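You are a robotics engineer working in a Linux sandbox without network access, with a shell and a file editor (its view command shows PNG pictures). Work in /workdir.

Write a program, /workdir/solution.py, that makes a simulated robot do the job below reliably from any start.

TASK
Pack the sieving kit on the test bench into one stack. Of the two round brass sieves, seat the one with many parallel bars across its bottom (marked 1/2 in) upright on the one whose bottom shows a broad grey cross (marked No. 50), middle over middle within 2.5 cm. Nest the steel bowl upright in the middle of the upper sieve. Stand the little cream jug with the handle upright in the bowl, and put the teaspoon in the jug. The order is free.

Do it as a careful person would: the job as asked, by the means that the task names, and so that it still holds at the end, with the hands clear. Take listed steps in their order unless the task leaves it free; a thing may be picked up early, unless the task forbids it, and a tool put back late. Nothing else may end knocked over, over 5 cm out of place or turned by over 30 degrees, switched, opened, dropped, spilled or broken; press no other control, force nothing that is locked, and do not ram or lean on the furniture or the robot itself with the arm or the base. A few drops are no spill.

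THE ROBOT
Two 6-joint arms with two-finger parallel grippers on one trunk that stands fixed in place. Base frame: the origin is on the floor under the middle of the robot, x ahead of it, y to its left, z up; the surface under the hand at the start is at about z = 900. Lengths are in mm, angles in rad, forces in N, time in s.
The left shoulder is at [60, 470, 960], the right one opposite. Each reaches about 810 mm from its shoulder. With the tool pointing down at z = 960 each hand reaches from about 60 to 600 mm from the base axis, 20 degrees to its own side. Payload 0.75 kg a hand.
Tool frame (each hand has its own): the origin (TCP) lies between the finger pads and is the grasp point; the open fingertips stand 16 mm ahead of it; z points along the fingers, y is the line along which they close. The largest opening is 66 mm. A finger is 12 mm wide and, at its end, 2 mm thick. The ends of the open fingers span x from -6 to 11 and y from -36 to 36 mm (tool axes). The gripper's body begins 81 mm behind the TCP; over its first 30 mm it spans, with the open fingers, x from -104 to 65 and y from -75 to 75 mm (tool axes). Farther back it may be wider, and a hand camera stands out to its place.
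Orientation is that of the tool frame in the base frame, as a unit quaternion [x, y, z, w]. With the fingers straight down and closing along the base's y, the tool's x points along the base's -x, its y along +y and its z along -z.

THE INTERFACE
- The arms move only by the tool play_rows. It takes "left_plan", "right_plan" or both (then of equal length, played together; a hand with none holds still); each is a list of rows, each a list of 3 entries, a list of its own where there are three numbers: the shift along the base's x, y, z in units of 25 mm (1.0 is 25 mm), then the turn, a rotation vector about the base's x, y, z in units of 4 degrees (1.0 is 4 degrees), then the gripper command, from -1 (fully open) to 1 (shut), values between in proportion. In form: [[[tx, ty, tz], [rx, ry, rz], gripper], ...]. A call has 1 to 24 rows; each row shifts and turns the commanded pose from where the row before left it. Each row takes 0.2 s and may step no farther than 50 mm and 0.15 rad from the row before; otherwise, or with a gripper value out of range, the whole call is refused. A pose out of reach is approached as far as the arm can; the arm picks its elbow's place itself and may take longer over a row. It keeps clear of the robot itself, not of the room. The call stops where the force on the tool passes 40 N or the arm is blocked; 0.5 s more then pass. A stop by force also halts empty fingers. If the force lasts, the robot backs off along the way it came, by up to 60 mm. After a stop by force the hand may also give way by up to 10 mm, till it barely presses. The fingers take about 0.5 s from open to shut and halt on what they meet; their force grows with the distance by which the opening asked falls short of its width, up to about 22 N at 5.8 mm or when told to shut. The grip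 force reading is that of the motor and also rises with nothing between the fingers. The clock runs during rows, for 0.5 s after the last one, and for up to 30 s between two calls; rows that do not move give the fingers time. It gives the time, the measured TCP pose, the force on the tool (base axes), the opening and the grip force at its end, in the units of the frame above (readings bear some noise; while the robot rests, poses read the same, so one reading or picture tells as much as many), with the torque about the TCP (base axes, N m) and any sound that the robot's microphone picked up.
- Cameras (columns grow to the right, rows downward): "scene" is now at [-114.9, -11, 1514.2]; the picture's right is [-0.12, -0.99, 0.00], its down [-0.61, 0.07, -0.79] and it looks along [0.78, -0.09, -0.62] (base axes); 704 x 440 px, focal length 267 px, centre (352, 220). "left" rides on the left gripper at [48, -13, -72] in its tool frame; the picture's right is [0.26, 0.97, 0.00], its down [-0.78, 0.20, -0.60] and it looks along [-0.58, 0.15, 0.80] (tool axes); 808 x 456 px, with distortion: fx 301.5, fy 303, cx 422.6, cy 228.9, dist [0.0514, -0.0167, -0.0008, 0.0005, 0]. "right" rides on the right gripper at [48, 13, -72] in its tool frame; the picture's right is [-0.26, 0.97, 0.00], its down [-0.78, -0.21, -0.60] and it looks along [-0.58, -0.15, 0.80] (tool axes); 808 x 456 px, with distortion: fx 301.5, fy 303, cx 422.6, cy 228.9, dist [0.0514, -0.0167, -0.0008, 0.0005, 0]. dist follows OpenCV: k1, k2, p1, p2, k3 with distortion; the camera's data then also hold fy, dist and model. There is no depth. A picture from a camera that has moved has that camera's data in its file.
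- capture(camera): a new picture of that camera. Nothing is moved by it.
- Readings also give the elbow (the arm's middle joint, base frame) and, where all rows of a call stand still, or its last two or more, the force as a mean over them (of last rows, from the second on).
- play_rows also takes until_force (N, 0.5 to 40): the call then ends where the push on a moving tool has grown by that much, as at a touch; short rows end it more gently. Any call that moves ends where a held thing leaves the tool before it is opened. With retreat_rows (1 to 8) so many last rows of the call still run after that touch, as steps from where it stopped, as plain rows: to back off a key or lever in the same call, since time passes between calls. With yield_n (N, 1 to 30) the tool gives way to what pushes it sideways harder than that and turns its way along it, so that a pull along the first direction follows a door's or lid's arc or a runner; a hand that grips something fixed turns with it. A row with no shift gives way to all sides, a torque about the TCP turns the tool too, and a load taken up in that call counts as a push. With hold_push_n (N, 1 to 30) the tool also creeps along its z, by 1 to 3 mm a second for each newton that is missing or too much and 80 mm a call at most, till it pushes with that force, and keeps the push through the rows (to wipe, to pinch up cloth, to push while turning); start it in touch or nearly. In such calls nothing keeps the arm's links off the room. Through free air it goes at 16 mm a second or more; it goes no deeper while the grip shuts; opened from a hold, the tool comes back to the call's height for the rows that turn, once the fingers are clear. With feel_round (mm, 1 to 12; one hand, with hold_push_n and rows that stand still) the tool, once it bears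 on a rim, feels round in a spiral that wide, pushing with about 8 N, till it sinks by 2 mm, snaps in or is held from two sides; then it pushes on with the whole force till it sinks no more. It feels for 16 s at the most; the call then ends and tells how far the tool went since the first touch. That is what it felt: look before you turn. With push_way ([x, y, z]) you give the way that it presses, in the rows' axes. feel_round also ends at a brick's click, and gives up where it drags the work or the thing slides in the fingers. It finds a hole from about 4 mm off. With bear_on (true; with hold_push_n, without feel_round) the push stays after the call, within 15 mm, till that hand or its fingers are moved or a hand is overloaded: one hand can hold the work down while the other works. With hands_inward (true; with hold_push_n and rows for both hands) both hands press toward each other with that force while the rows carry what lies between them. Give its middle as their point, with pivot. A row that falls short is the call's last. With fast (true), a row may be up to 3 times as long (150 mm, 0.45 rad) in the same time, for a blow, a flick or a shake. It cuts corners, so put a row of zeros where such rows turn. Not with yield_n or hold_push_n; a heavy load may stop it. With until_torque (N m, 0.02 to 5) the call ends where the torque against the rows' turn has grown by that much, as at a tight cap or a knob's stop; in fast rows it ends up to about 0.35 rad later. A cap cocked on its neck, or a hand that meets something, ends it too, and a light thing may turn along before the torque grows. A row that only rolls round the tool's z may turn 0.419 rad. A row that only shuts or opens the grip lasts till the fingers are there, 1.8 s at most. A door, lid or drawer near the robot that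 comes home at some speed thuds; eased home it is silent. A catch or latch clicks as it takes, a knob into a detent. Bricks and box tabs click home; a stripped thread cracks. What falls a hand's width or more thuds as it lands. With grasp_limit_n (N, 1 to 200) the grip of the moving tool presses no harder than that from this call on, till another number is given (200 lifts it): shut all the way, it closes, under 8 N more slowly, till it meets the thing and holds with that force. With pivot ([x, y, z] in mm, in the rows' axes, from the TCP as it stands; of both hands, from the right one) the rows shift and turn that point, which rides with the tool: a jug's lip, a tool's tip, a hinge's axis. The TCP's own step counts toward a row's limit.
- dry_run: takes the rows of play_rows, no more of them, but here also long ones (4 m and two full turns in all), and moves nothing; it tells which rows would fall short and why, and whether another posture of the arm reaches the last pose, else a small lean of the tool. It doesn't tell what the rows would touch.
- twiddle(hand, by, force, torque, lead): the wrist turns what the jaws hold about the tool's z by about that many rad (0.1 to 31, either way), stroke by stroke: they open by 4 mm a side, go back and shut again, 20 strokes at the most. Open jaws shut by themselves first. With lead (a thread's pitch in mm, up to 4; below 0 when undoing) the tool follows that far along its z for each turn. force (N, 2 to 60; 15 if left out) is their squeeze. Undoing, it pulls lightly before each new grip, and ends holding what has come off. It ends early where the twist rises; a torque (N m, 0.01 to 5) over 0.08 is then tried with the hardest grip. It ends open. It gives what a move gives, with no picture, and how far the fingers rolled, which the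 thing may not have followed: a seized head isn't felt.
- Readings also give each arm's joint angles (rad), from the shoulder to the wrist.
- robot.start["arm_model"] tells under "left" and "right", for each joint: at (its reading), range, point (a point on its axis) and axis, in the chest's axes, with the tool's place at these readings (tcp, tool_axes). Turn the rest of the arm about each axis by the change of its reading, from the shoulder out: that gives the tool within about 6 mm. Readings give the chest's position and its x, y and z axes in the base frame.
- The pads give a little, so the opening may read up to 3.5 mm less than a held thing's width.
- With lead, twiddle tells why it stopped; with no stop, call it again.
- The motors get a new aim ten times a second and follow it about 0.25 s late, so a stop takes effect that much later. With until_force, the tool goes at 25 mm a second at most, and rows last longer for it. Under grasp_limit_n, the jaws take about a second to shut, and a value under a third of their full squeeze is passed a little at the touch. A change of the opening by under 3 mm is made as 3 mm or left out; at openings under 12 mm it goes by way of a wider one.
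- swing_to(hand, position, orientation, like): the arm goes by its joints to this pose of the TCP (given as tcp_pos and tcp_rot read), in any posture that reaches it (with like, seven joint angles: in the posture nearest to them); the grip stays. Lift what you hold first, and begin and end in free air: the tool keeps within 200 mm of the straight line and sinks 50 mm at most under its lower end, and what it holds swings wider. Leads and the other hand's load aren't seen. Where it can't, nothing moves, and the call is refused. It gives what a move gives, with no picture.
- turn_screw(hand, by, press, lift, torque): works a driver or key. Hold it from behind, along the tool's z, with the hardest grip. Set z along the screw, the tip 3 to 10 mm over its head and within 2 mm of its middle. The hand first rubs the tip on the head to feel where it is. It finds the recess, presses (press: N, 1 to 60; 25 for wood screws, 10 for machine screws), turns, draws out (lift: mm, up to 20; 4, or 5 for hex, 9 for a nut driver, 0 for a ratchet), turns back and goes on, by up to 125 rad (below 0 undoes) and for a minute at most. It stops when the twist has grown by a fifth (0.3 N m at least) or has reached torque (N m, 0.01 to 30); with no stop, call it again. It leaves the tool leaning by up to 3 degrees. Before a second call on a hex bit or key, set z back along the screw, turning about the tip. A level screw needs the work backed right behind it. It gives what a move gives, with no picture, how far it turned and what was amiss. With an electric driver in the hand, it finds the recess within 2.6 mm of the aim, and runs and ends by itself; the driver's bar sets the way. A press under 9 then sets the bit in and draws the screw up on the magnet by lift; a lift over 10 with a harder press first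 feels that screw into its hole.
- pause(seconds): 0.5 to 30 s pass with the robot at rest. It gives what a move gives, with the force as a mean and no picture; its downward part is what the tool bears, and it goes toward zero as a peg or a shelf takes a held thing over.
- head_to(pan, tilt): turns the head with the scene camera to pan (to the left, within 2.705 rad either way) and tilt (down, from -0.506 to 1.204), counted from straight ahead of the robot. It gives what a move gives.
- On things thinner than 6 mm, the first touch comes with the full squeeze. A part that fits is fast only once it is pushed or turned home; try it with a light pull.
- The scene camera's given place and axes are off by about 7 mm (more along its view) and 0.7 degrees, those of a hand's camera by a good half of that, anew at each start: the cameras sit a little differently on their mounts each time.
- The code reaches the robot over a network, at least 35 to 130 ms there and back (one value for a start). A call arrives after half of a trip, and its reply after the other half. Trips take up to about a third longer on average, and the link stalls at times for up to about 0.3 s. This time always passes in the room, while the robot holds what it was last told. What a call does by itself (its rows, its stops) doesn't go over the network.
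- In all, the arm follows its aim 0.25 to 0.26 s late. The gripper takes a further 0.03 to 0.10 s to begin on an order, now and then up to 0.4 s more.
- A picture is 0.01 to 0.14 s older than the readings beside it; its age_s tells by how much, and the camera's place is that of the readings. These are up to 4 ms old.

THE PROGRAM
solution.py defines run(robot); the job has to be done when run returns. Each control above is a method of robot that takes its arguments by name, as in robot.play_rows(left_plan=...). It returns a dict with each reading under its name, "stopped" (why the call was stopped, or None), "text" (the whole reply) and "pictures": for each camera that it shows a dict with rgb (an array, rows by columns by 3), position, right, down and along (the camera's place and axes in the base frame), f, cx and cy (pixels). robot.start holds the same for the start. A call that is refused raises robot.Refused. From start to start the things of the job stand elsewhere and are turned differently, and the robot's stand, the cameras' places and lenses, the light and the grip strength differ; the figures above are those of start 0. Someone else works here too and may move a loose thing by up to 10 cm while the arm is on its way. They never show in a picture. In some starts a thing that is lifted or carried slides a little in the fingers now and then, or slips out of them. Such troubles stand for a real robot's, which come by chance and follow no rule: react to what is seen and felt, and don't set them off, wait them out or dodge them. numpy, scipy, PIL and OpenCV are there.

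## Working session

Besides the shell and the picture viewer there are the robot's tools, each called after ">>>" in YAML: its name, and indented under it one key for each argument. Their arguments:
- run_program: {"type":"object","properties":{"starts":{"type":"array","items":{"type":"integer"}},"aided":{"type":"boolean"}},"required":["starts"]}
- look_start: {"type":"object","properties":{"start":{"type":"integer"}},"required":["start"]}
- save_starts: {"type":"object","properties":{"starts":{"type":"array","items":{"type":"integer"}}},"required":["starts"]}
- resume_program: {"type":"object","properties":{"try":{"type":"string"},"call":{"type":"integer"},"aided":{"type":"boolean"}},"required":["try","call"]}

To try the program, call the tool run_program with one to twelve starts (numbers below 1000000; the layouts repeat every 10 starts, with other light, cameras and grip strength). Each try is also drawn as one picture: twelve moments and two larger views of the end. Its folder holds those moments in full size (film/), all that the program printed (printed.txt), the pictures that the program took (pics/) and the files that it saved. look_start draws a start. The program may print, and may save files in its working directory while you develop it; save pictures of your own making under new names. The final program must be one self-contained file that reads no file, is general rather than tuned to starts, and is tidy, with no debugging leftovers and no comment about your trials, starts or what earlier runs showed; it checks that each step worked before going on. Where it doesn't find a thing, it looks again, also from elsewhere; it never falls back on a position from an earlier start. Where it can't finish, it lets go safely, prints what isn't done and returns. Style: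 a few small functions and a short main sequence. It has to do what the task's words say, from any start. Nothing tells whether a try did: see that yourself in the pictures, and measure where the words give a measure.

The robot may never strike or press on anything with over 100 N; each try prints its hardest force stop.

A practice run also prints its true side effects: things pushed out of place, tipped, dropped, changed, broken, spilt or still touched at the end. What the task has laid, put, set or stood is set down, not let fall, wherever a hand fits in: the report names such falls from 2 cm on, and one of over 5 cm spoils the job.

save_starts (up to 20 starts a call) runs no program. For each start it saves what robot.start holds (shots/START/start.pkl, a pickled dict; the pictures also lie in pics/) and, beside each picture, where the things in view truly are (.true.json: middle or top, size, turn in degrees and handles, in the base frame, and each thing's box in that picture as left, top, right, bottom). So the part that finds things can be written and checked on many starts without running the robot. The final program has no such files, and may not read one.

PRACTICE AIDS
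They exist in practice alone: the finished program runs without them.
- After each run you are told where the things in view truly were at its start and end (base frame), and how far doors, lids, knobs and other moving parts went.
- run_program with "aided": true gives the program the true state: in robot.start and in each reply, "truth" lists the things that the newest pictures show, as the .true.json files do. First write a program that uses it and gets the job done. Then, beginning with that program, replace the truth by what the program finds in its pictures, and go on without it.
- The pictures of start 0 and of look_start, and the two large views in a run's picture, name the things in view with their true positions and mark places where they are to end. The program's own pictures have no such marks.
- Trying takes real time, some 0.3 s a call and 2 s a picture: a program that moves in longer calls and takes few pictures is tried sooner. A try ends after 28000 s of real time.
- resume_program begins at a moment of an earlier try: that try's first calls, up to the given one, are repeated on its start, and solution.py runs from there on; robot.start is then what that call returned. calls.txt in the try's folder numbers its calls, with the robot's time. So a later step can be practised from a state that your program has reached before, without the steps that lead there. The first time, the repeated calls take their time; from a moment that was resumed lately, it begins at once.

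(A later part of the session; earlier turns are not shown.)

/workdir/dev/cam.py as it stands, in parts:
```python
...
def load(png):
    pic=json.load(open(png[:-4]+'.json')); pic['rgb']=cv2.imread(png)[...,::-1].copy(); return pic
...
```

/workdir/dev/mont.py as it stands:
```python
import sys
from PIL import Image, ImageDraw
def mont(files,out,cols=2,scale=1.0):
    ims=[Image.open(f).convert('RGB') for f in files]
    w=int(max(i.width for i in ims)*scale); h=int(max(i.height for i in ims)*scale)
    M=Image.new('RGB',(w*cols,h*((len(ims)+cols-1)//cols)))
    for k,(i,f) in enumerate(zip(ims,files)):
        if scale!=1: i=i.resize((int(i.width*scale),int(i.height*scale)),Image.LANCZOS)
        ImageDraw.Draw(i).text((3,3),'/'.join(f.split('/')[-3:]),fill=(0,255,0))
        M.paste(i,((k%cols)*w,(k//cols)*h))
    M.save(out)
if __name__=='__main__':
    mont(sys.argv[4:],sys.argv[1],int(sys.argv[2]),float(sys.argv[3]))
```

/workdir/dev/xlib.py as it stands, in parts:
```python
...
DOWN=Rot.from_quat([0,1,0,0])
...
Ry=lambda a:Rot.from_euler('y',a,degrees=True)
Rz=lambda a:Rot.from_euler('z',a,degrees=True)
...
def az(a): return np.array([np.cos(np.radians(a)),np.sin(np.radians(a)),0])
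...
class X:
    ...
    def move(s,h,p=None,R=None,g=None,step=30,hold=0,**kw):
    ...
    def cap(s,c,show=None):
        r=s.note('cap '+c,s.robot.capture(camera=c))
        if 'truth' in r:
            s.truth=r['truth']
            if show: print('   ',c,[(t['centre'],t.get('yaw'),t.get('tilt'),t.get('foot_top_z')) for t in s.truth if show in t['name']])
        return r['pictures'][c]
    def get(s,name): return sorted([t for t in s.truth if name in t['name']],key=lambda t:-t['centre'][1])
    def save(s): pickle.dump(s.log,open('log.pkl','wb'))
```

>>> run_program:
  starts: [2]
  aided: true

```text
start 2: the program ran to its end; ended at 55 s after 56 calls; force stops 0; side effects: none; picture: runs/004_start2/film.png
truly, at the start (base frame, mm): test sieve middle [480.0, 210.0, 926.0], turned 0.0 degrees; test sieve middle [442.0, -18.0, 926.0], turned -85.0 degrees; weighing bowl middle [438.0, -396.0, 930.0], turned 172.0 degrees; creamer jug middle [394.0, -242.0, 937.0], turned 98.0 degrees; teaspoon middle [460.0, -165.0, 907.0], turned 0.0 degrees; pan of damp stone middle [460.0, 440.0, 952.0], turned -87.0 degrees; pan of damp stone middle [460.0, 440.0, 917.0], turned -90.0 degrees; tin of asphalt binder middle [460.0, 610.0, 927.0], turned 0.0 degrees; asphalt core middle [460.0, 720.0, 931.0], turned 0.0 degrees; sample oven door middle [545.0, 773.0, 1137.0], turned to 0.0 degrees (shut 0.0, open 110.0); sample cup middle [610.0, 440.0, 955.0], turned 0.0 degrees; sample oven power switch middle [556.0, 665.0, 957.0], turned to -12.0 degrees (shut -12.0, open 12.0); bench balance tare key middle [599.0, -455.0, 938.0], slid to -0.0 (shut 0.0, open 3.0)
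truly, at the end (base frame, mm): test sieve middle [435.0, -20.0, 978.0], turned 7.0 degrees; test sieve middle [437.0, -31.0, 926.0], turned -84.0 degrees; weighing bowl middle [431.0, -19.0, 986.0], turned 167.0 degrees; creamer jug middle [394.0, -242.0, 937.0], turned 98.0 degrees; teaspoon middle [460.0, -165.0, 907.0], turned 0.0 degrees; pan of damp stone middle [460.0, 440.0, 952.0], turned -87.0 degrees; pan of damp stone middle [460.0, 440.0, 917.0], turned -90.0 degrees; tin of asphalt binder middle [460.0, 610.0, 927.0], turned 0.0 degrees; asphalt core middle [460.0, 720.0, 931.0], turned 0.0 degrees; bench balance tare key middle [599.0, -455.0, 938.0], slid to -0.0 (shut 0.0, open 3.0); sample oven power switch middle [556.0, 665.0, 957.0], turned to -12.0 degrees (shut -12.0, open 12.0); sample cup middle [610.0, 440.0, 955.0], turned 0.0 degrees; sample oven door middle [545.0, 773.0, 1137.0], turned to 0.0 degrees (shut 0.0, open 110.0)
truly, parts that move: sample oven door turns from 0 (shut) to 110 (open) degrees: 0 at the start, 0 to 0 on the way, 0 at the end; sample oven power switch turns from -12 (shut) to 12 (open) degrees: -12 at the start, -12 to -12 on the way, -12 at the end; bench balance tare key slides from 0 (shut) to 3 (open) mm: -0 at the start, -0 to -0 on the way, -0 at the end; hot plate dial turns from 0 (shut) to 140 (open) degrees: 0 at the start, 0 to 0 on the way, 0 at the end; gauge plunger slides from 0 (shut) to 75 (open) mm: -0 at the start, -0 to -0 on the way, -0 at the end; bags drawer slides from 0 (shut) to 368 (open) mm: 0 at the start, 0 to 0 on the way, 0 at the end
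None 25.5 []
left cmd [ 250.  470. 1160.] err [ 1.7 -0.6 -2.3] [0.1 0.7 0.1] F [1.9, 0.2, -6.8] T [0.03, -0.31, 0.02] gap 29.7 0.0 None 29.1 []
    scene [([447.0, -4.0, 978.0], 7.0, 0, [952.0, 1004.0]), ([445.0, -22.0, 926.0], -85.0, 0, [900.0, 952.0])]
[ 0.3213938   0.38302222 -0.8660254 ]
right cmd [ 373. -473. 1006.] err [-2.6 -0.4  6. ] [-0.7 -0.8  0.3] F [0.3, 0.9, 6.5] T [-0.03, 0.2, 0.14] gap 45.1 0.0 None 31.4 []
right cmd [ 392. -450.  954.] err [-2.9 -3.1  4.8] [-0.2 -0.7 -0.5] F [1.5, -1.4, 7.6] T [0.04, 0.23, 0.17] gap 45.1 0.1 None 33.3 []
right cmd [ 392. -450.  954.] err [-3.9 -2.3  2.4] [-0.2 -0.3 -0.3] F [-2.5, -1.7, 4.1] T [0.15, 0.25, 0.12] gap 2.5 20.8 None 35.2 []
    scene [([441.0, -394.0, 945.0], 169.0, 13, [893.0, 997.0])]
right cmd [ 392. -450.  984.] err [ -5.2  -2.1 -11.6] [ 0.2  1.8 -0.5] F [1.3, -0.4, -11.7] T [-0.11, -0.21, -0.15] gap 2.5 21.1 None 36.9 []
    scene [([440.0, -393.0, 961.0], 169.0, 13, [911.0, 1010.0])]
right cmd [ 392. -450. 1084.] err [ -1.4  -2.4 -12.2] [ 0.1  1.8 -0.6] F [2.0, -2.0, -10.2] T [-0.03, -0.2, -0.12] gap 2.5 20.7 None 39.0 []
    scene [([442.0, -391.0, 1062.0], 170.0, 13, [1011.0, 1112.0])]
right cmd [ 396.  -72. 1084.] err [-3.5 -3.9 -5.1] [-0.7  0.1 -0.4] F [-10.7, -14.5, -10.0] T [0.15, -0.05, 0.04] gap 2.5 20.8 None 43.6 []
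    scene [([438.0, -8.0, 1066.0], 171.0, 13, [1018.0, 1115.0])]
right cmd [ 396.  -72. 1034.] err [-2.7 -2.5  1.3] [-0.4 -0.3 -0.3] F [2.2, 1.8, 5.6] T [-0.29, 0.37, 0.02] gap 2.5 20.8 None 45.8 []
    scene [([440.0, -8.0, 1023.0], 171.0, 13, [974.0, 1073.0])]
right cmd [ 396.  -72. 1019.] err [-2.3 -2.   0.9] [-0.3 -0.2 -0.4] F [2.3, 0.5, 5.8] T [-0.29, 0.35, 0.0] gap 2.5 21.3 None 47.1 []
    scene [([441.0, -7.0, 1008.0], 171.0, 13, [958.0, 1058.0])]
right cmd [ 396.  -72. 1009.] err [-2.3 -1.7  0.6] [-0.3 -0.2 -0.4] F [0.5, 0.8, 5.8] T [-0.33, 0.3, -0.01] gap 2.5 21.4 None 48.2 []
    scene [([441.0, -8.0, 998.0], 171.0, 13, [948.0, 1048.0])]
right cmd [ 396.  -72. 1009.] err [-1.  -1.7  1.3] [-0.2 -0.6 -0.5] F [0.9, -0.9, 3.2] T [-0.2, 0.21, 0.01] gap 29.7 0.1 None 49.9 []
    scene [([441.0, -11.0, 991.0], 164.0, 8, [948.0, 1035.0])]
right cmd [ 377.  -95. 1061.] err [  0.2  -0.7 -20. ] [-2.   1.  -0.6] F [3.2, 3.1, -6.9] T [0.16, -0.21, 0.01] gap 30.6 0.0 None 51.6 []
right cmd [ 250. -470. 1160.] err [ 0.3  1.2 -2.9] [1.  1.1 0.1] F [2.0, 0.1, -8.0] T [0.1, -0.29, 0.02] gap 30.6 0.1 None 55.0 []
    scene [([431.0, -19.0, 986.0], 167.0, 0, [956.0, 1017.0])]
```

```bash
cd /workdir; head -32 runs/004_start2/printed.txt; ls runs/004_start2/pics/*.png | xargs -n1 basename | tr '\n' ' '
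```

```text
left cmd [ 250.  470. 1160.] err [2.8 0.4 0.3] [0.1 0.5 0.2] F [8.6, -2.0, 8.9] T [0.09, 0.33, 0.05] gap 66.0 0.0 None 2.2 []
right cmd [ 250. -470. 1160.] err [2.4 0.2 0.7] [0.3 0.7 0. ] F [10.0, 0.9, 10.6] T [-0.04, 0.31, -0.05] gap 66.0 0.0 None 4.2 []
left cmd [410. 280. 990.] err [-5.2  3.1 -3.3] [ 0.9  0.5 -0.4] F [-12.6, 8.0, -3.4] T [0.24, 0.3, -0.03] gap 45.1 0.0 None 7.2 []
left cmd [410. 280. 928.] err [-2.4  0.4  2.3] [ 0.4 -0.2 -0.3] F [2.4, -1.3, 6.1] T [0.2, 0.27, -0.02] gap 45.1 0.0 None 9.1 []
left cmd [410. 280. 928.] err [-2.2 -0.2  1.6] [ 0.4 -0.4 -1. ] F [2.4, -0.8, 6.6] T [-0.08, 0.22, -0.18] gap 3.5 21.1 None 10.8 []
    scene [([476.0, 215.0, 926.0], 0.0, 0, [900.0, 952.0]), ([442.0, -18.0, 926.0], -85.0, 0, [900.0, 952.0])]
left cmd [410. 280. 958.] err [ -5.5   1.1 -15.4] [ 1.7  1.7 -0.8] F [-1.7, 1.6, -10.7] T [-0.08, -0.25, -0.07] gap 2.8 21.0 None 12.4 []
    scene [([477.0, 222.0, 932.0], 5.0, 4, [897.0, 968.0]), ([442.0, -18.0, 926.0], -85.0, 0, [900.0, 952.0])]
left cmd [ 410.  280. 1018.] err [ -3.1   0.2 -22.4] [ 2.3  2.8 -0.4] F [1.3, -0.7, -13.7] T [0.09, 0.06, 0.01] gap 3.7 21.3 None 14.3 []
    scene [([480.0, 222.0, 972.0], 6.0, 12, [918.0, 1026.0]), ([442.0, -18.0, 926.0], -85.0, 0, [900.0, 952.0])]
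left cmd [ 372.   52. 1018.] err [-2.1  3.2 -9.2] [ 1.8  0.5 -0.2] F [-16.1, 23.7, -13.2] T [-0.11, -0.02, -0.01] gap 3.7 20.8 None 18.3 []
    scene [([447.0, -3.0, 990.0], 7.0, 9, [944.0, 1036.0]), ([442.0, -19.0, 926.0], -85.0, 0, [900.0, 952.0])]
left cmd [372.  52. 998.] err [ -1.7   1.  -14.9] [ 2.3  1.  -0.1] F [14.8, -18.4, 8.5] T [0.01, 0.25, 0.05] gap 3.0 20.8 None 19.9 []
    scene [([447.0, -4.0, 978.0], 7.0, 0, [952.0, 1004.0]), ([444.0, -22.0, 926.0], -85.0, 0, [900.0, 952.0])]
left cmd [372.  52. 988.] err [-1.7  0.9 -5.1] [1.5 0.3 0. ] F [12.0, -16.0, 12.9] T [0.23, 0.1, 0.06] gap 2.8 20.3 None 21.0 []
    scene [([447.0, -4.0, 978.0], 7.0, 0, [952.0, 1004.0]), ([444.0, -22.0, 926.0], -85.0, 0, [900.0, 952.0])]
left cmd [372.  52. 978.] err [-1.7  0.9  4.9] [ 0.7 -0.5  0. ] F [9.0, -11.9, 19.3] T [0.35, 0.19, 0.06] gap 2.8 21.4 None 22.1 []
    scene [([447.0, -4.0, 978.0], 7.0, 0, [952.0, 1004.0]), ([445.0, -22.0, 926.0], -85.0, 0, [900.0, 952.0])]
left cmd [372.  52. 978.] err [-1.8  0.7 -0.9] [ 1.  -0.1  0. ] F [1.3, -1.3, 5.1] T [0.25, 0.14, -0.01] gap 29.7 0.1 None 23.8 []
    scene [([447.0, -4.0, 978.0], 7.0, 0, [952.0, 1004.0]), ([445.0, -22.0, 926.0], -85.0, 0, [900.0, 952.0])]
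left cmd [ 372.   52. 1048.] err [-2.   1.4 -5.2] [1.4 0.2 0.3] F [-16.3, 22.2, -11.8] T [-0.24, -0.16, 0.02] gap 29.7 0.1 None 25.5 []
left cmd [ 250.  470. 1160.] err [ 1.7 -0.6 -2.3] [0.1 0.7 0.1] F [1.9, 0.2, -6.8] T [0.03, -0.31, 0.02] gap 29.7 0.0 None 29.1 []
    scene [([447.0, -4.0, 978.0], 7.0, 0, [952.0, 1004.0]), ([445.0, -22.0, 926.0], -85.0, 0, [900.0, 952.0])]
[ 0.3213938   0.38302222 -0.8660254 ]
right cmd [ 373. -473. 1006.] err [-2.6 -0.4  6. ] [-0.7 -0.8  0.3] F [0.3, 0.9, 6.5] T [-0.03, 0.2, 0.14] gap 45.1 0.0 None 31.4 []
right cmd [ 392. -450.  954.] err [-2.9 -3.1  4.8] [-0.2 -0.7 -0.5] F [1.5, -1.4, 7.6] T [0.04, 0.23, 0.17] gap 45.1 0.1 None 33.3 []
right cmd [ 392. -450.  954.] err [-3.9 -2.3  2.4] [-0.2 -0.3 -0.3] F [-2.5, -1.7, 4.1] T [0.15, 0.25, 0.12] gap 2.5 20.8 None 35.2 []
    scene [([441.0, -394.0, 945.0], 169.0, 13, [893.0, 997.0])]
right cmd [ 392. -450.  984.] err [ -5.2  -2.1 -11.6] [ 0.2  1.8 -0.5] F [1.3, -0.4, -11.7] T [-0.11, -0.21, -0.15] gap 2.5 21.1 None 36.9 []
    scene [([440.0, -393.0, 961.0], 169.0, 13, [911.0, 1010.0])]
right cmd [ 392. -450. 1084.] err [ -1.4  -2.4 -12.2] [ 0.1  1.8 -0.6] F [2.0, -2.0, -10.2] T [-0.03, -0.2, -0.12] gap 2.5 20.7 None 39.0 []
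    scene [([442.0, -391.0, 1062.0], 170.0, 13, [1011.0, 1112.0])]
000_left.png 000_right.png 000_scene.png 004_scene.png 006_left.png 008_left.png 011_left.png 012_scene.png 014_scene.png 016_scene.png 017_left.png 019_scene.png 020_left.png 022_scene.png 024_scene.png 026_scene.png 028_scene.png 032_scene.png 034_right.png 036_right.png 039_right.png 040_scene.png 042_scene.png 044_scene.png 045_right.png 047_scene.png 048_right.png 050_scene.png 052_scene.png 054_scene.png 056_scene.png 059_scene.png 
```

```bash
cd /workdir; cat > dev/crop.py <<'EOF'
import sys
from PIL import Image, ImageDraw
out=sys.argv[1]; cols=int(sys.argv[2]); sc=float(sys.argv[3]); box=[int(v) for v in sys.argv[4].split(',')]; fs=sys.argv[5:]
w=int((box[2]-box[0])*sc); h=int((box[3]-box[1])*sc)
M=Image.new('RGB',(w*cols,h*((len(fs)+cols-1)//cols)))
for k,f in enumerate(fs):
    i=Image.open(f).convert('RGB').crop(box).resize((w,h),Image.LANCZOS)
    ImageDraw.Draw(i).text((3,3),'/'.join(f.split('/')[-3:]),fill=(0,255,0))
    M.paste(i,((k%cols)*w,(k//cols)*h))
M.save(out)
EOF
P=runs/004_start2/pics; python3 dev/mont.py /tmp/a.png 2 0.8 $P/006_left.png $P/011_left.png $P/017_left.png $P/020_left.png $P/034_right.png $P/036_right.png $P/039_right.png $P/048_right.png;  python3 dev/crop.py /tmp/b.png 2 2.5 200,110,500,260 $P/016_scene.png $P/019_scene.png $P/032_scene.png $P/044_scene.png $P/047_scene.png $P/059_scene.png
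```

```text
(no output)
```

View /tmp/a.png

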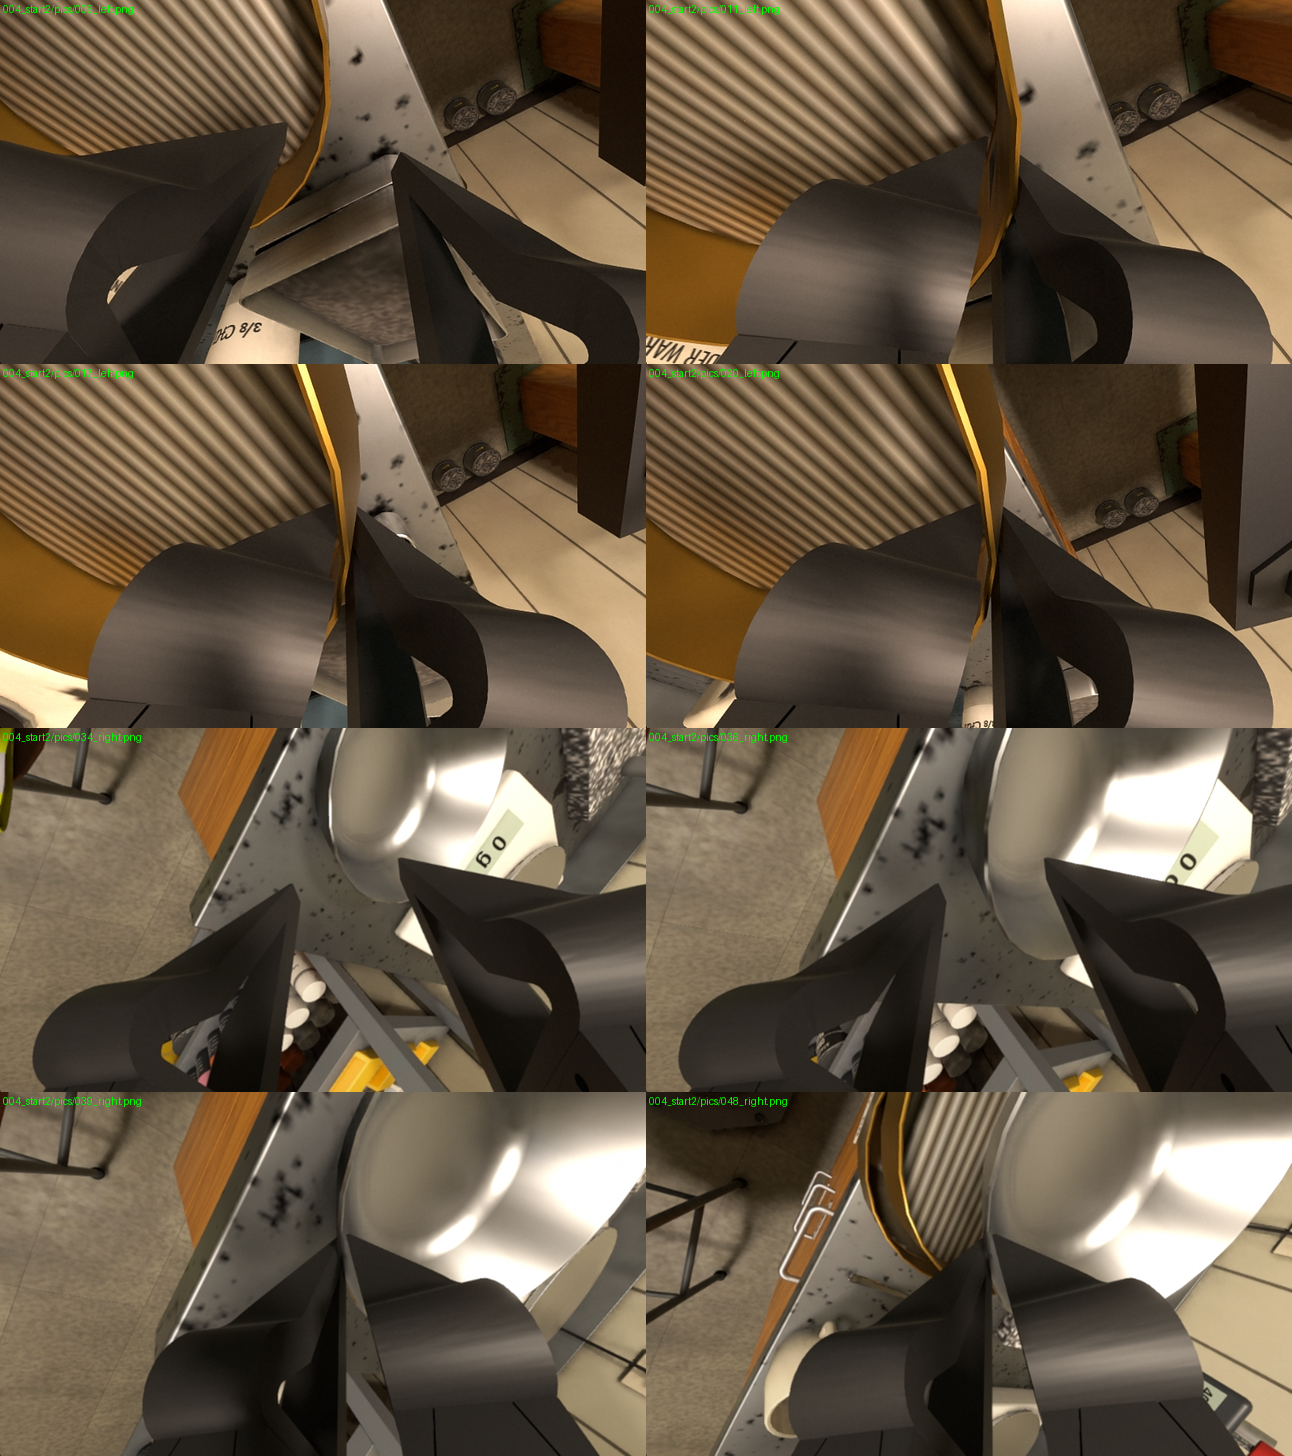

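View /tmp/b.png

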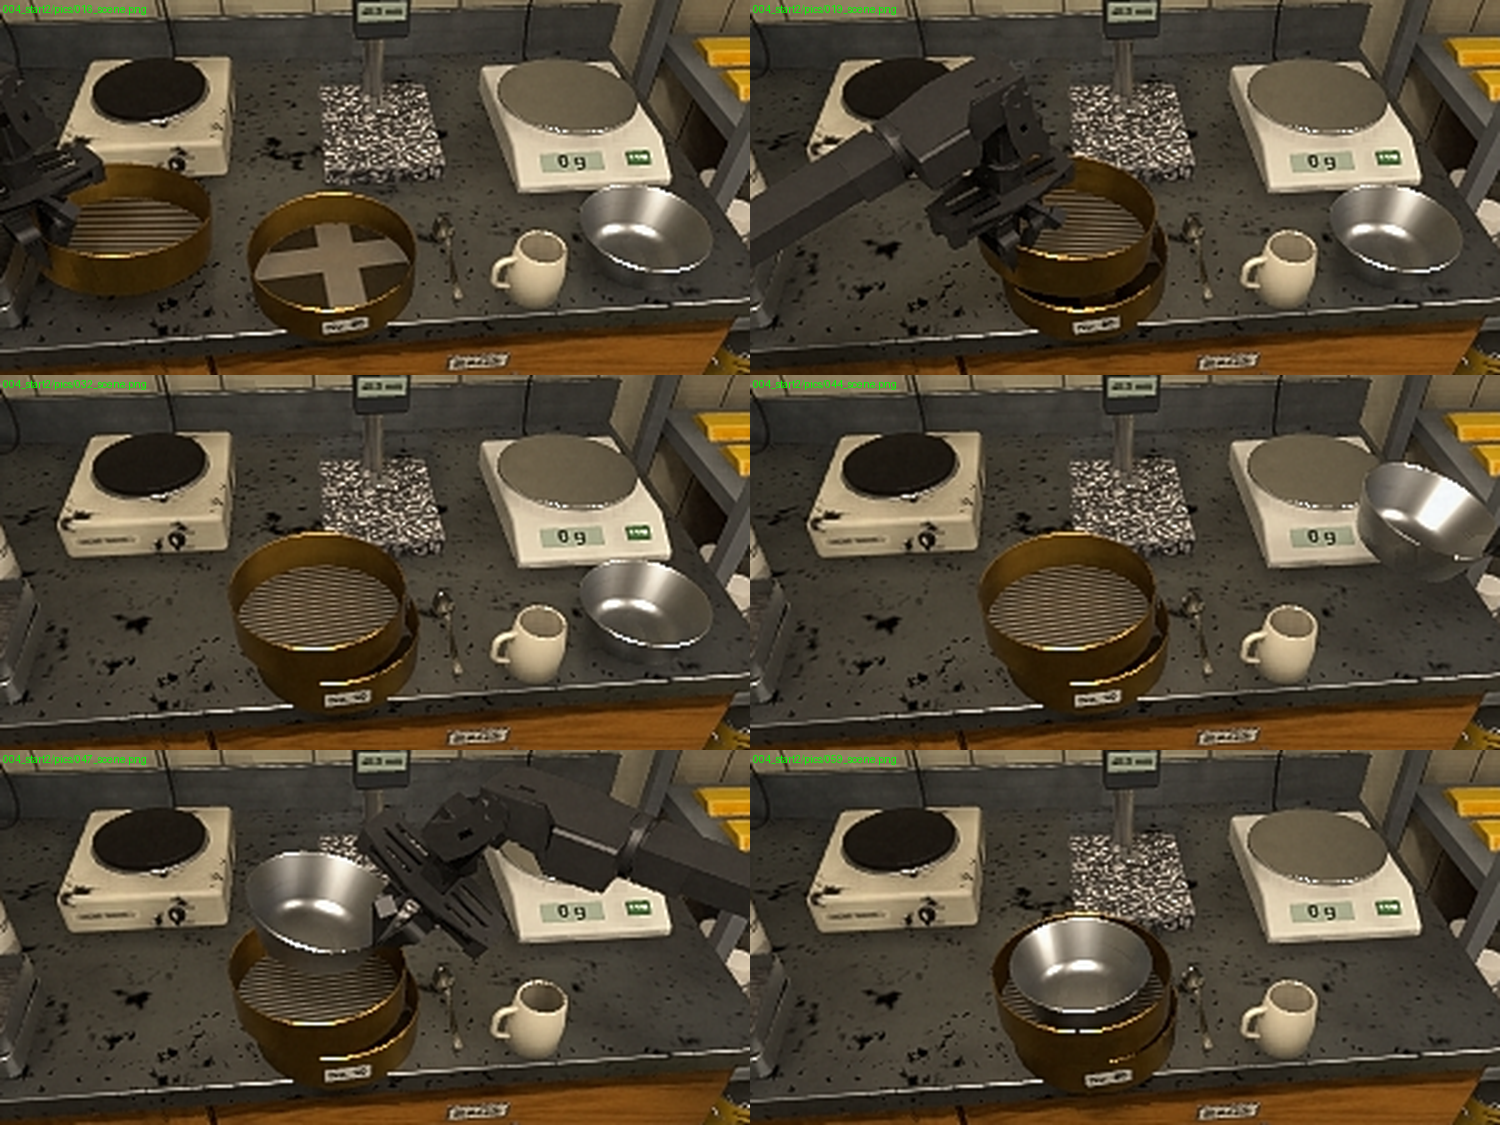

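```bash
cd /workdir; python3 - <<'EOF'
import pickle, numpy as np
from scipy.spatial.transform import Rotation as Rot
np.set_printoptions(precision=3,suppress=True)
for s in range(10):
    d=pickle.load(open(f'shots/{s}/start.pkl','rb'))
    o=[]
    for h in('left','right'):
        p=np.array(d[h+'_tcp_pos']);R=Rot.from_quat(d[h+'_tcp_rot']); c=d['pictures'][h]
        o+= [R.inv().apply(c['position']-p).round(1),R.inv().apply(c['along']),c['cx'],c['f']]
    print(s,*o)
EOF
cat > solution.py <<'EOF'
import sys; sys.path.insert(0,'/workdir/dev')
from xlib import *
def run(robot):
    x=X(robot)
    robot.head_to(pan=-0.1,tilt=0.8)
    x.move('left',[250,470,1160],DOWN); x.move('right',[250,-470,1160],DOWN)
    x.cap('scene')
    a,b=[np.array(t['centre']) for t in x.get('sieve')]
    def look(h,c,yaw,tilt,back,z,roll=0):
        R=Rz(yaw)*Ry(-tilt)*Rz(roll)*DOWN
        p=c-back*az(yaw+roll); p[2]=z
        x.move(h,p,R,step=40,hold=1); x.cap(h)
    for yaw,tilt,back,z in [(0,0,100,1100),(0,0,80,1030),(45,0,90,1080),(-45,0,90,1080),(-30,20,150,1100),(-30,-15,40,1100)]:
        look('left',a,yaw,tilt,back,z)
    for yaw,tilt,back,z in [(-50,0,100,1080),(-50,20,150,1100),(0,0,100,1050)]:
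        look('left',b,yaw,tilt,back,z)
    x.move('left',[250,470,1160],DOWN)
    for yaw,tilt,back,z in [(0,0,100,1060),(50,0,100,1080),(50,20,150,1100),(50,40,150,1050),(90,0,80,1060),(20,20,130,1080)]:
        look('right',b,yaw,tilt,back,z)
    j=np.array(x.log[2][1]['truth'][0]['centre']) if 0 else None
    for yaw,tilt,back,z in [(30,0,100,1080),(30,30,150,1060),(-30,0,100,1080),(0,0,100,1160)]:
        look('right',b+[0,-220,0],yaw,tilt,back,z)
    x.save()
EOF
```

```text
0 [ 48.9 -12.8 -71. ] [-0.578  0.152  0.802] 422.6 301.5 [ 48.9  12.6 -73. ] [-0.577 -0.154  0.802] 422.6 301.5
1 [ 48.4 -12.9 -71.4] [-0.575  0.154  0.803] 422.6 301.5 [ 48.   11.7 -72.9] [-0.575 -0.151  0.804] 422.6 301.5
2 [ 48.1 -13.1 -71.1] [-0.578  0.152  0.802] 422.6 301.5 [ 47.6  12.3 -72.8] [-0.578 -0.152  0.802] 422.6 301.5
3 [ 48.  -13.  -71.2] [-0.577  0.153  0.802] 422.6 301.5 [ 47.8  13.1 -72.9] [-0.578 -0.152  0.802] 422.6 301.5
4 [ 48.2 -12.3 -71.1] [-0.577  0.152  0.802] 422.6 301.5 [ 48.9  13.5 -72.6] [-0.579 -0.154  0.801] 422.6 301.5
5 [ 48.2 -12.5 -71.2] [-0.578  0.152  0.802] 422.6 301.5 [ 48.3  13.6 -73. ] [-0.577 -0.153  0.802] 422.6 301.5
6 [ 48.5 -12.7 -71.4] [-0.577  0.153  0.802] 422.6 301.5 [ 49.   12.3 -72.9] [-0.577 -0.153  0.803] 422.6 301.5
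7 [ 48.2 -13.  -71.4] [-0.575  0.151  0.804] 422.6 301.5 [ 47.7  12.2 -73.1] [-0.576 -0.153  0.803] 422.6 301.5
8 [ 47.9 -12.8 -71.6] [-0.574  0.154  0.804] 422.6 301.5 [ 47.6  13.4 -72.8] [-0.574 -0.151  0.805] 422.6 301.5
9 [ 47.9 -13.2 -71.4] [-0.576  0.15   0.804] 422.6 301.5 [ 48.   12.4 -72.5] [-0.576 -0.154  0.802] 422.6 301.5
```

>>> run_program:
  starts: [0,5,7]
  aided: true

```text
start 0: the program ran to its end; ended at 54 s after 43 calls; force stops 0; side effects: none; picture: runs/005_start0/film.png
truly, at the start (base frame, mm): test sieve middle [447.0, 255.0, 926.0], turned 179.0 degrees; test sieve middle [450.0, 13.0, 926.0], turned 0.0 degrees; weighing bowl middle [445.0, -297.0, 930.0], turned 0.0 degrees; creamer jug middle [412.0, -200.0, 937.0], turned 0.0 degrees; teaspoon middle [410.0, -115.0, 907.0], turned 0.0 degrees; gauge plunger middle [655.0, -50.0, 1093.0], slid to -0.0 (shut 0.0, open 75.0); bench balance tare key middle [549.0, -405.0, 938.0], slid to -0.0 (shut 0.0, open 3.0); hot plate dial middle [584.0, 235.0, 939.0], turned to 0.0 degrees (shut 0.0, open 140.0)
truly, at the end (base frame, mm): test sieve middle [447.0, 255.0, 926.0], turned 179.0 degrees; test sieve middle [450.0, 13.0, 926.0], turned 0.0 degrees; weighing bowl middle [445.0, -297.0, 930.0], turned 0.0 degrees; creamer jug middle [412.0, -200.0, 937.0], turned 0.0 degrees; teaspoon middle [410.0, -115.0, 907.0], turned 0.0 degrees; pan of damp stone middle [410.0, 490.0, 952.0], turned -87.0 degrees; pan of damp stone middle [410.0, 490.0, 917.0], turned -90.0 degrees; tin of asphalt binder middle [410.0, 660.0, 927.0], turned 0.0 degrees; bench balance tare key middle [549.0, -405.0, 938.0], slid to -0.0 (shut 0.0, open 3.0); gauge plunger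 middle [655.0, -50.0, 1093.0], slid to -0.0 (shut 0.0, open 75.0); sample cup middle [560.0, 490.0, 955.0], turned 0.0 degrees; sample oven power switch middle [506.0, 715.0, 957.0], turned to -12.0 degrees (shut -12.0, open 12.0); asphalt core middle [410.0, 770.0, 931.0], turned 0.0 degrees; bench balance middle [660.0, -340.0, 929.0], turned -90.0 degrees; sample oven door middle [495.0, 823.0, 1137.0], turned to 0.0 degrees (shut 0.0, open 110.0); core height gauge middle [680.0, -50.0, 1040.0], turned -90.0 degrees
truly, parts that move: gauge plunger slides from 0 (shut) to 75 (open) mm: -0 at the start, -0 to -0 on the way, -0 at the end; bench balance tare key slides from 0 (shut) to 3 (open) mm: -0 at the start, -0 to -0 on the way, -0 at the end; hot plate dial turns from 0 (shut) to 140 (open) degrees: 0 at the start, 0 to 0 on the way, 0 at the end; sample oven power switch turns from -12 (shut) to 12 (open) degrees: -12 at the start, -12 to -12 on the way, -12 at the end; sample oven door turns from 0 (shut) to 110 (open) degrees: 0 at the start, 0 to 0 on the way, 0 at the end; bags drawer slides from 0 (shut) to 368 (open) mm: 0 at the start, 0 to 0 on the way, 0 at the end
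66.0 0.0 None 10.8 []
left cmd [ 383.  191. 1080.] err [-2.1  4.5  2.5] [ 0.2 -0.5  0. ] F [-12.4, 12.6, -10.9] T [-0.35, -0.26, -0.05] gap 66.0 0.1 None 13.1 []
left cmd [ 383.  319. 1080.] err [ 4.5  0.1 -3.2] [-0.5  1.8  0.2] F [15.1, -8.2, 6.0] T [0.0, -0.31, 0.07] gap 66.0 0.1 None 16.8 []
left cmd [ 317.  330. 1100.] err [ 1.5  1.6 -1. ] [-0.4  1.5 -0.4] F [10.3, -4.0, 9.5] T [0.24, 0.36, -0.05] gap 66.0 0.1 None 18.5 []
left cmd [ 412.  275. 1100.] err [-1.1  2.   2.2] [-1.   0.6  0.4] F [-18.3, 12.1, -12.3] T [-0.32, -0.35, -0.04] gap 66.0 0.2 None 20.5 []
left cmd [ 386.   90. 1080.] err [0.7 0.5 2.3] [-0.6  1.1  0.2] F [-18.5, 22.3, -15.5] T [-0.37, -0.22, -0.01] gap 66.0 0.0 None 22.4 []
left cmd [ 354.  128. 1100.] err [ 1.6 -2.2 -7.8] [ 0.7  1.9 -0.4] F [11.4, -14.4, 8.4] T [0.39, 0.18, 0.06] gap 66.0 0.1 None 23.9 []
left cmd [ 350.   13. 1050.] err [0.2 9.5 2. ] [-0.5 -1.1 -2.6] F [-10.0, 15.4, -6.8] T [-0.24, -0.32, 0.05] gap 66.0 0.0 None 26.2 []
left cmd [ 250.  470. 1160.] err [5.  4.8 4.5] [-1.5 -0.1 -2.6] F [1.3, -0.7, -8.3] T [0.13, -0.42, 0.09] gap 66.0 0.0 None 30.5 []
right cmd [ 350.   13. 1060.] err [ -9.6 -45.5  10.9] [0. 0. 0.] F [-6.1, -10.2, -4.2] T [0.23, -0.03, 0.07] gap 66.0 0.1 None 33.6 []
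right cmd [ 386.  -64. 1080.] err [ -8.3 -37.9  -5.9] [-1.2  1.7 -0.1] F [20.3, 24.3, 12.4] T [-0.21, 0.25, -0.04] gap 66.0 0.1 None 36.1 []
right cmd [ 354. -102. 1100.] err [ -9.3 -41.5  -0.7] [-0.9  1.5  0.1] F [10.2, 13.8, 7.7] T [-0.29, 0.17, -0.02] gap 66.0 0.2 None 37.6 []
right cmd [ 354. -102. 1050.] err [ -8.3 -41.7   0.6] [-0.9  1.5  0.7] F [9.8, 14.9, 4.8] T [-0.34, 0.18, 0.01] gap 66.0 0.0 None 39.1 []
right cmd [ 450.  -67. 1060.] err [-11.8 -44.8   9.5] [ 1.4  1.1 -1.3] F [-9.3, -9.9, -4.0] T [0.13, -0.04, -0.02] gap 66.0 0.0 None 41.6 []
right cmd [ 328.  -31. 1080.] err [-10.9 -42.5  -4.7] [-0.8 -0.1 -0.7] F [8.8, 14.7, 3.1] T [0.15, 0.09, 0.09] gap 66.0 0.1 None 44.7 []
right cmd [ 363. -257. 1080.] err [-10.7 -44.8   1.7] [ 0.3 -0.1 -0.9] F [12.0, 7.8, 4.0] T [0.06, -0.33, -0.04] gap 66.0 0.1 None 46.7 []
right cmd [ 320. -282. 1060.] err [-11.8 -45.1   8.2] [ 0.9  0.  -0.7] F [8.5, 6.6, 6.7] T [-0.18, 0.27, -0.04] gap 66.0 0.0 None 48.6 []
right cmd [ 363. -157. 1080.] err [-16.7 -49.    9.2] [-1.2 -1.3 -1. ] F [-11.7, -11.3, -9.7] T [0.15, -0.29, 0.03] gap 66.0 0.1 None 51.5 []
right cmd [ 350. -207. 1160.] err [-11.6 -41.5  -0.9] [-1.6  0.1 -1.1] F [1.2, 2.0, -8.5] T [0.14, -0.33, -0.08] gap 66.0 0.0 None 53.4 []

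start 5: the program ran to its end; ended at 50 s after 43 calls; force stops 0; side effects: none; picture: runs/005_start5/film.png
truly, at the start (base frame, mm): test sieve middle [427.0, 200.0, 926.0], turned -90.0 degrees; test sieve middle [423.0, -19.0, 926.0], turned -89.0 degrees; weighing bowl middle [388.0, -403.0, 930.0], turned 41.0 degrees; creamer jug middle [412.0, -250.0, 937.0], turned 0.0 degrees; teaspoon middle [445.0, -174.0, 907.0], turned 171.0 degrees; pan of damp stone middle [410.0, 440.0, 952.0], turned -87.0 degrees; pan of damp stone middle [410.0, 440.0, 917.0], turned -90.0 degrees; tin of asphalt binder middle [410.0, 610.0, 927.0], turned 0.0 degrees; sample cup middle [560.0, 440.0, 955.0], turned 0.0 degrees; sample oven power switch middle [506.0, 665.0, 957.0], turned to -12.0 degrees (shut -12.0, open 12.0); asphalt core middle [410.0, 720.0, 931.0], turned 0.0 degrees; sample oven door middle [495.0, 773.0, 1137.0], turned to 0.0 degrees (shut 0.0, open 110.0); gauge plunger middle [655.0, -100.0, 1093.0], slid to -0.0 (shut 0.0, open 75.0); bench balance tare key middle [549.0, -455.0, 938.0], slid to -0.0 (shut 0.0, open 3.0)
truly, at the end (base frame, mm): test sieve middle [427.0, 200.0, 926.0], turned -90.0 degrees; test sieve middle [423.0, -19.0, 926.0], turned -89.0 degrees; weighing bowl middle [388.0, -403.0, 930.0], turned 41.0 degrees; creamer jug middle [412.0, -250.0, 937.0], turned 0.0 degrees; teaspoon middle [445.0, -174.0, 907.0], turned 171.0 degrees; pan of damp stone middle [410.0, 440.0, 952.0], turned -87.0 degrees; pan of damp stone middle [410.0, 440.0, 917.0], turned -90.0 degrees; tin of asphalt binder middle [410.0, 610.0, 927.0], turned 0.0 degrees; gauge plunger middle [655.0, -100.0, 1093.0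], slid to -0.0 (shut 0.0, open 75.0); asphalt core middle [410.0, 720.0, 931.0], turned 0.0 degrees; sample oven power switch middle [506.0, 665.0, 957.0], turned to -12.0 degrees (shut -12.0, open 12.0); bench balance tare key middle [549.0, -455.0, 938.0], slid to -0.0 (shut 0.0, open 3.0); sample oven door middle [495.0, 773.0, 1137.0], turned to 0.0 degrees (shut 0.0, open 110.0); sample cup middle [560.0, 440.0, 955.0], turned 0.0 degrees; core height gauge middle [680.0, -100.0, 1040.0], turned -90.0 degrees; bench balance middle [660.0, -390.0, 929.0], turned -90.0 degrees
truly, parts that move: sample oven power switch turns from -12 (shut) to 12 (open) degrees: -12 at the start, -12 to -12 on the way, -12 at the end; sample oven door turns from 0 (shut) to 110 (open) degrees: 0 at the start, 0 to 0 on the way, 0 at the end; gauge plunger slides from 0 (shut) to 75 (open) mm: -0 at the start, -0 to -0 on the way, -0 at the end; bench balance tare key slides from 0 (shut) to 3 (open) mm: -0 at the start, -0 to -0 on the way, -0 at the end; hot plate dial turns from 0 (shut) to 140 (open) degrees: 0 at the start, 0 to 0 on the way, 0 at the end; bags drawer slides from 0 (shut) to 368 (open) mm: 0 at the start, 0 to 0 on the way, 0 at the end
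.38, 0.06] gap 66.0 0.0 None 8.2 []
left cmd [ 363.  136. 1080.] err [-0.6  0.1 -2.7] [ 1.  -0.1 -0.1] F [-13.9, 15.8, -10.7] T [-0.26, -0.32, -0.04] gap 66.0 0.1 None 10.4 []
left cmd [ 363.  264. 1080.] err [  2.1  -2.3 -10.8] [0.6 1.5 0.1] F [14.8, -10.2, 7.0] T [0.19, 0.1, 0.02] gap 66.0 0.0 None 14.1 []
left cmd [ 297.  275. 1100.] err [ 1.2 -2.  -4.5] [0.7 1.  0.1] F [10.0, -7.6, 8.5] T [0.22, 0.36, 0.01] gap 66.0 0.1 None 15.7 []
left cmd [ 392.  220. 1100.] err [-1.  -0.9 -1. ] [-0.1 -0.3 -0.2] F [-19.3, 13.7, -12.6] T [-0.15, -0.38, 0.1] gap 66.0 0.1 None 17.7 []
left cmd [ 359.   58. 1080.] err [ 0.2  0.1 -2.4] [-0.  -0.1  0.2] F [-15.7, 23.7, -13.9] T [-0.39, -0.12, 0.01] gap 66.0 0.1 None 19.6 []
left cmd [ 327.   96. 1100.] err [  2.7  -5.3 -16.4] [1.6 1.2 0.1] F [13.5, -17.3, 7.8] T [0.27, 0.31, -0.01] gap 66.0 0.0 None 21.0 []
left cmd [ 323.  -19. 1050.] err [-0.6 18.9  1.2] [-0.5 -3.2 -8. ] F [-4.5, 7.2, -1.3] T [-0.14, -0.21, 0.01] gap 66.0 0.1 None 23.0 []
left cmd [ 250.  470. 1160.] err [ 2.4 17.3  3.6] [-1.6 -2.  -7.9] F [3.3, -1.0, -7.8] T [0.13, -0.35, 0.09] gap 66.0 0.1 None 27.2 []
right cmd [ 323.  -19. 1060.] err [ 0.  -3.2 -1.1] [-0.2  0.   0.2] F [-14.8, -26.2, -13.7] T [0.42, -0.09, 0.08] gap 66.0 0.0 None 30.4 []
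right cmd [ 359.  -96. 1080.] err [  1.5   3.8 -14.9] [-1.3  1.5 -0.1] F [18.6, 23.6, 11.7] T [-0.28, 0.29, 0.01] gap 66.0 0.0 None 32.8 []
right cmd [ 327. -134. 1100.] err [ 1.9  1.5 -8.3] [-0.8  1.5  0.1] F [10.7, 13.9, 6.9] T [-0.24, 0.28, 0.0] gap 66.0 0.0 None 34.2 []
right cmd [ 327. -134. 1050.] err [ 0.9 -0.3 -7.3] [-0.8  1.3  0.5] F [9.2, 12.4, 3.5] T [-0.4, 0.19, -0.02] gap 66.0 0.1 None 35.7 []
right cmd [ 423.  -99. 1060.] err [ 0.4 -1.2 -2.5] [ 0.2  1.3 -0.2] F [-21.3, -21.6, -13.7] T [0.31, -0.15, 0.02] gap 66.0 0.1 None 38.3 []
right cmd [ 301.  -63. 1080.] err [  1.9   3.1 -13.5] [-1.3  0.9  0.4] F [8.3, 18.5, 5.4] T [0.1, 0.11, 0.04] gap 66.0 0.2 None 41.3 []
right cmd [ 336. -289. 1080.] err [ 3.4  2.5 -4.5] [-0.2  0.7 -0.2] F [12.8, 9.1, 5.0] T [0.1, -0.4, -0.03] gap 66.0 0.0 None 43.4 []
right cmd [ 293. -314. 1060.] err [ 1.4  0.1 -0.8] [-0.1  0.7  0.4] F [8.4, 6.9, 7.3] T [-0.3, 0.27, -0.02] gap 66.0 0.0 None 45.2 []
right cmd [ 336. -189. 1080.] err [-3.2 -1.1  0.4] [-0.4 -0.6  0.2] F [-11.6, -12.2, -10.5] T [0.16, -0.35, 0.01] gap 66.0 0.0 None 48.0 []
right cmd [ 323. -239. 1160.] err [  3.3   4.6 -11.4] [-1.1  0.9 -0.3] F [-0.4, -0.2, -9.5] T [0.17, -0.37, -0.06] gap 66.0 0.1 None 49.9 []

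start 7: the program ran to its end; ended at 49 s after 43 calls; force stops 0; side effects: none; picture: runs/005_start7/film.png
truly, at the start (base frame, mm): test sieve middle [455.0, 266.0, 926.0], turned 178.0 degrees; test sieve middle [484.0, 40.0, 926.0], turned 89.0 degrees; weighing bowl middle [452.0, -395.0, 930.0], turned 92.0 degrees; creamer jug middle [465.0, -216.0, 937.0], turned 4.0 degrees; teaspoon middle [460.0, -115.0, 907.0], turned 0.0 degrees; pan of damp stone middle [460.0, 490.0, 952.0], turned -87.0 degrees; pan of damp stone middle [460.0, 490.0, 917.0], turned -90.0 degrees; tin of asphalt binder middle [460.0, 660.0, 927.0], turned 0.0 degrees; sample cup middle [610.0, 490.0, 955.0], turned 0.0 degrees; asphalt core middle [460.0, 770.0, 931.0], turned 0.0 degrees; bench balance tare key middle [599.0, -405.0, 938.0], slid to -0.0 (shut 0.0, open 3.0); sample oven door middle [545.0, 823.0, 1137.0], turned to 0.0 degrees (shut 0.0, open 110.0); gauge plunger middle [705.0, -50.0, 1093.0], slid to -0.0 (shut 0.0, open 75.0)
truly, at the end (base frame, mm): test sieve middle [455.0, 266.0, 926.0], turned 178.0 degrees; test sieve middle [484.0, 40.0, 926.0], turned 89.0 degrees; weighing bowl middle [452.0, -395.0, 930.0], turned 92.0 degrees; creamer jug middle [465.0, -216.0, 937.0], turned 4.0 degrees; teaspoon middle [460.0, -115.0, 907.0], turned 0.0 degrees; pan of damp stone middle [460.0, 490.0, 952.0], turned -87.0 degrees; pan of damp stone middle [460.0, 490.0, 917.0], turned -90.0 degrees; bench balance tare key middle [599.0, -405.0, 938.0], slid to -0.0 (shut 0.0, open 3.0); tin of asphalt binder middle [460.0, 660.0, 927.0], turned 0.0 degrees; gauge plunger middle [705.0, -50.0, 1093.0], slid to -0.0 (shut 0.0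, open 75.0); sample cup middle [610.0, 490.0, 955.0], turned 0.0 degrees; bench balance middle [710.0, -340.0, 929.0], turned -90.0 degrees
truly, parts that move: bench balance tare key slides from 0 (shut) to 3 (open) mm: -0 at the start, -0 to -0 on the way, -0 at the end; sample oven door turns from 0 (shut) to 110 (open) degrees: 0 at the start, 0 to 0 on the way, 0 at the end; gauge plunger slides from 0 (shut) to 75 (open) mm: -0 at the start, -0 to -0 on the way, -0 at the end; hot plate dial turns from 0 (shut) to 140 (open) degrees: 0 at the start, 0 to 0 on the way, 0 at the end; sample oven power switch turns from -12 (shut) to 12 (open) degrees: -12 at the start, -12 to -12 on the way, -12 at the end; bags drawer slides from 0 (shut) to 368 (open) mm: 0 at the start, 0 to 0 on the way, 0 at the end
65.9 0.0 None 7.8 []
left cmd [ 391.  202. 1080.] err [-2.1  1.8 -3.2] [ 0.7  0.1 -0.4] F [-13.8, 12.1, -10.9] T [-0.33, -0.33, -0.05] gap 65.9 0.0 None 10.0 []
left cmd [ 391.  330. 1080.] err [ 1.1 -1.5 -8. ] [ 0.3  1.4 -0. ] F [14.4, -7.3, 7.8] T [0.25, 0.38, 0.04] gap 65.9 0.0 None 13.6 []
left cmd [ 325.  341. 1100.] err [ 1.  -0.5 -3.3] [ 0.3  1.1 -0.3] F [10.8, -4.1, 7.5] T [0.11, 0.45, -0.07] gap 65.9 0.0 None 15.3 []
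left cmd [ 420.  286. 1100.] err [-0.7  0.8 -2.7] [-0.2  0.1 -0.1] F [-19.9, 9.9, -12.6] T [-0.29, -0.32, -0.01] gap 65.9 0.0 None 17.4 []
left cmd [ 420.  117. 1080.] err [-0.   2.7 -4.4] [0.3 0.5 0.5] F [-19.0, 18.6, -11.6] T [0.24, 0.38, 0.0] gap 65.9 0.0 None 19.4 []
left cmd [ 388.  155. 1100.] err [  1.2  -3.7 -12.8] [ 1.4  1.3 -0.2] F [14.0, -14.2, 7.3] T [0.35, 0.22, -0.02] gap 65.9 0.0 None 20.8 []
left cmd [ 384.   40. 1050.] err [ 0.9  6.5 -3.2] [ 0.3 -0.9 -2.4] F [-9.5, 12.9, -5.6] T [-0.18, -0.23, 0.0] gap 65.9 0.1 None 23.0 []
left cmd [ 250.  470. 1160.] err [ 1.8  4.4 -1.9] [-0.5 -0.1 -2.4] F [1.5, -0.6, -8.5] T [0.08, -0.41, 0.07] gap 65.9 0.1 None 26.9 []
right cmd [ 384.   40. 1060.] err [-22.6 -90.   16.2] [0.1 0.1 0.1] F [-5.0, -8.0, -2.9] T [0.27, -0.08, 0.09] gap 65.9 0.1 None 30.0 []
right cmd [ 420.  -37. 1080.] err [-20.7 -85.5   2.3] [-0.7  1.8  0.1] F [10.6, 11.4, 3.1] T [0.15, -0.19, -0.04] gap 65.9 0.0 None 32.4 []
right cmd [ 388.  -75. 1100.] err [-20.9 -87.2   8.5] [-0.4  1.7  0.5] F [11.2, 11.7, 7.6] T [-0.26, 0.16, 0.0] gap 65.9 0.0 None 33.8 []
right cmd [ 388.  -75. 1050.] err [-23.6 -88.1  10. ] [-0.5  1.4  0.5] F [8.6, 10.5, 4.7] T [-0.24, 0.21, 0.01] gap 65.9 0.1 None 35.3 []
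right cmd [ 484.  -40. 1060.] err [-28.2 -92.8  15. ] [ 2.2  0.9 -2.1] F [-8.0, -6.8, -2.9] T [0.2, -0.14, 0.0] gap 65.9 0.0 None 37.7 []
right cmd [ 362.   -4. 1080.] err [-27.2 -89.3   4.3] [-0.4 -1.  -1.6] F [10.2, 15.6, 6.9] T [-0.23, 0.25, -0.08] gap 65.9 0.0 None 40.8 []
right cmd [ 397. -230. 1080.] err [-26.2 -89.5  12.3] [ 0.8 -1.  -2.2] F [12.0, 6.5, 4.5] T [0.04, -0.32, -0.04] gap 65.9 0.2 None 42.8 []
right cmd [ 354. -255. 1060.] err [-28.5 -91.7  15.9] [ 1.7 -0.4 -1.8] F [8.1, 4.9, 7.3] T [-0.19, 0.29, -0.02] gap 65.9 0.0 None 44.6 []
right cmd [ 397. -130. 1080.] err [-29.5 -94.6  16.7] [-1.8 -1.8 -1.6] F [-11.2, -9.5, -9.1] T [0.16, -0.26, 0.03] gap 65.9 0.1 None 47.5 []
right cmd [ 384. -180. 1160.] err [-25.5 -88.1   7.3] [-1.4 -0.9 -2.1] F [0.2, 1.0, -7.8] T [0.18, -0.22, -0.01] gap 65.9 0.0 None 49.4 []
```

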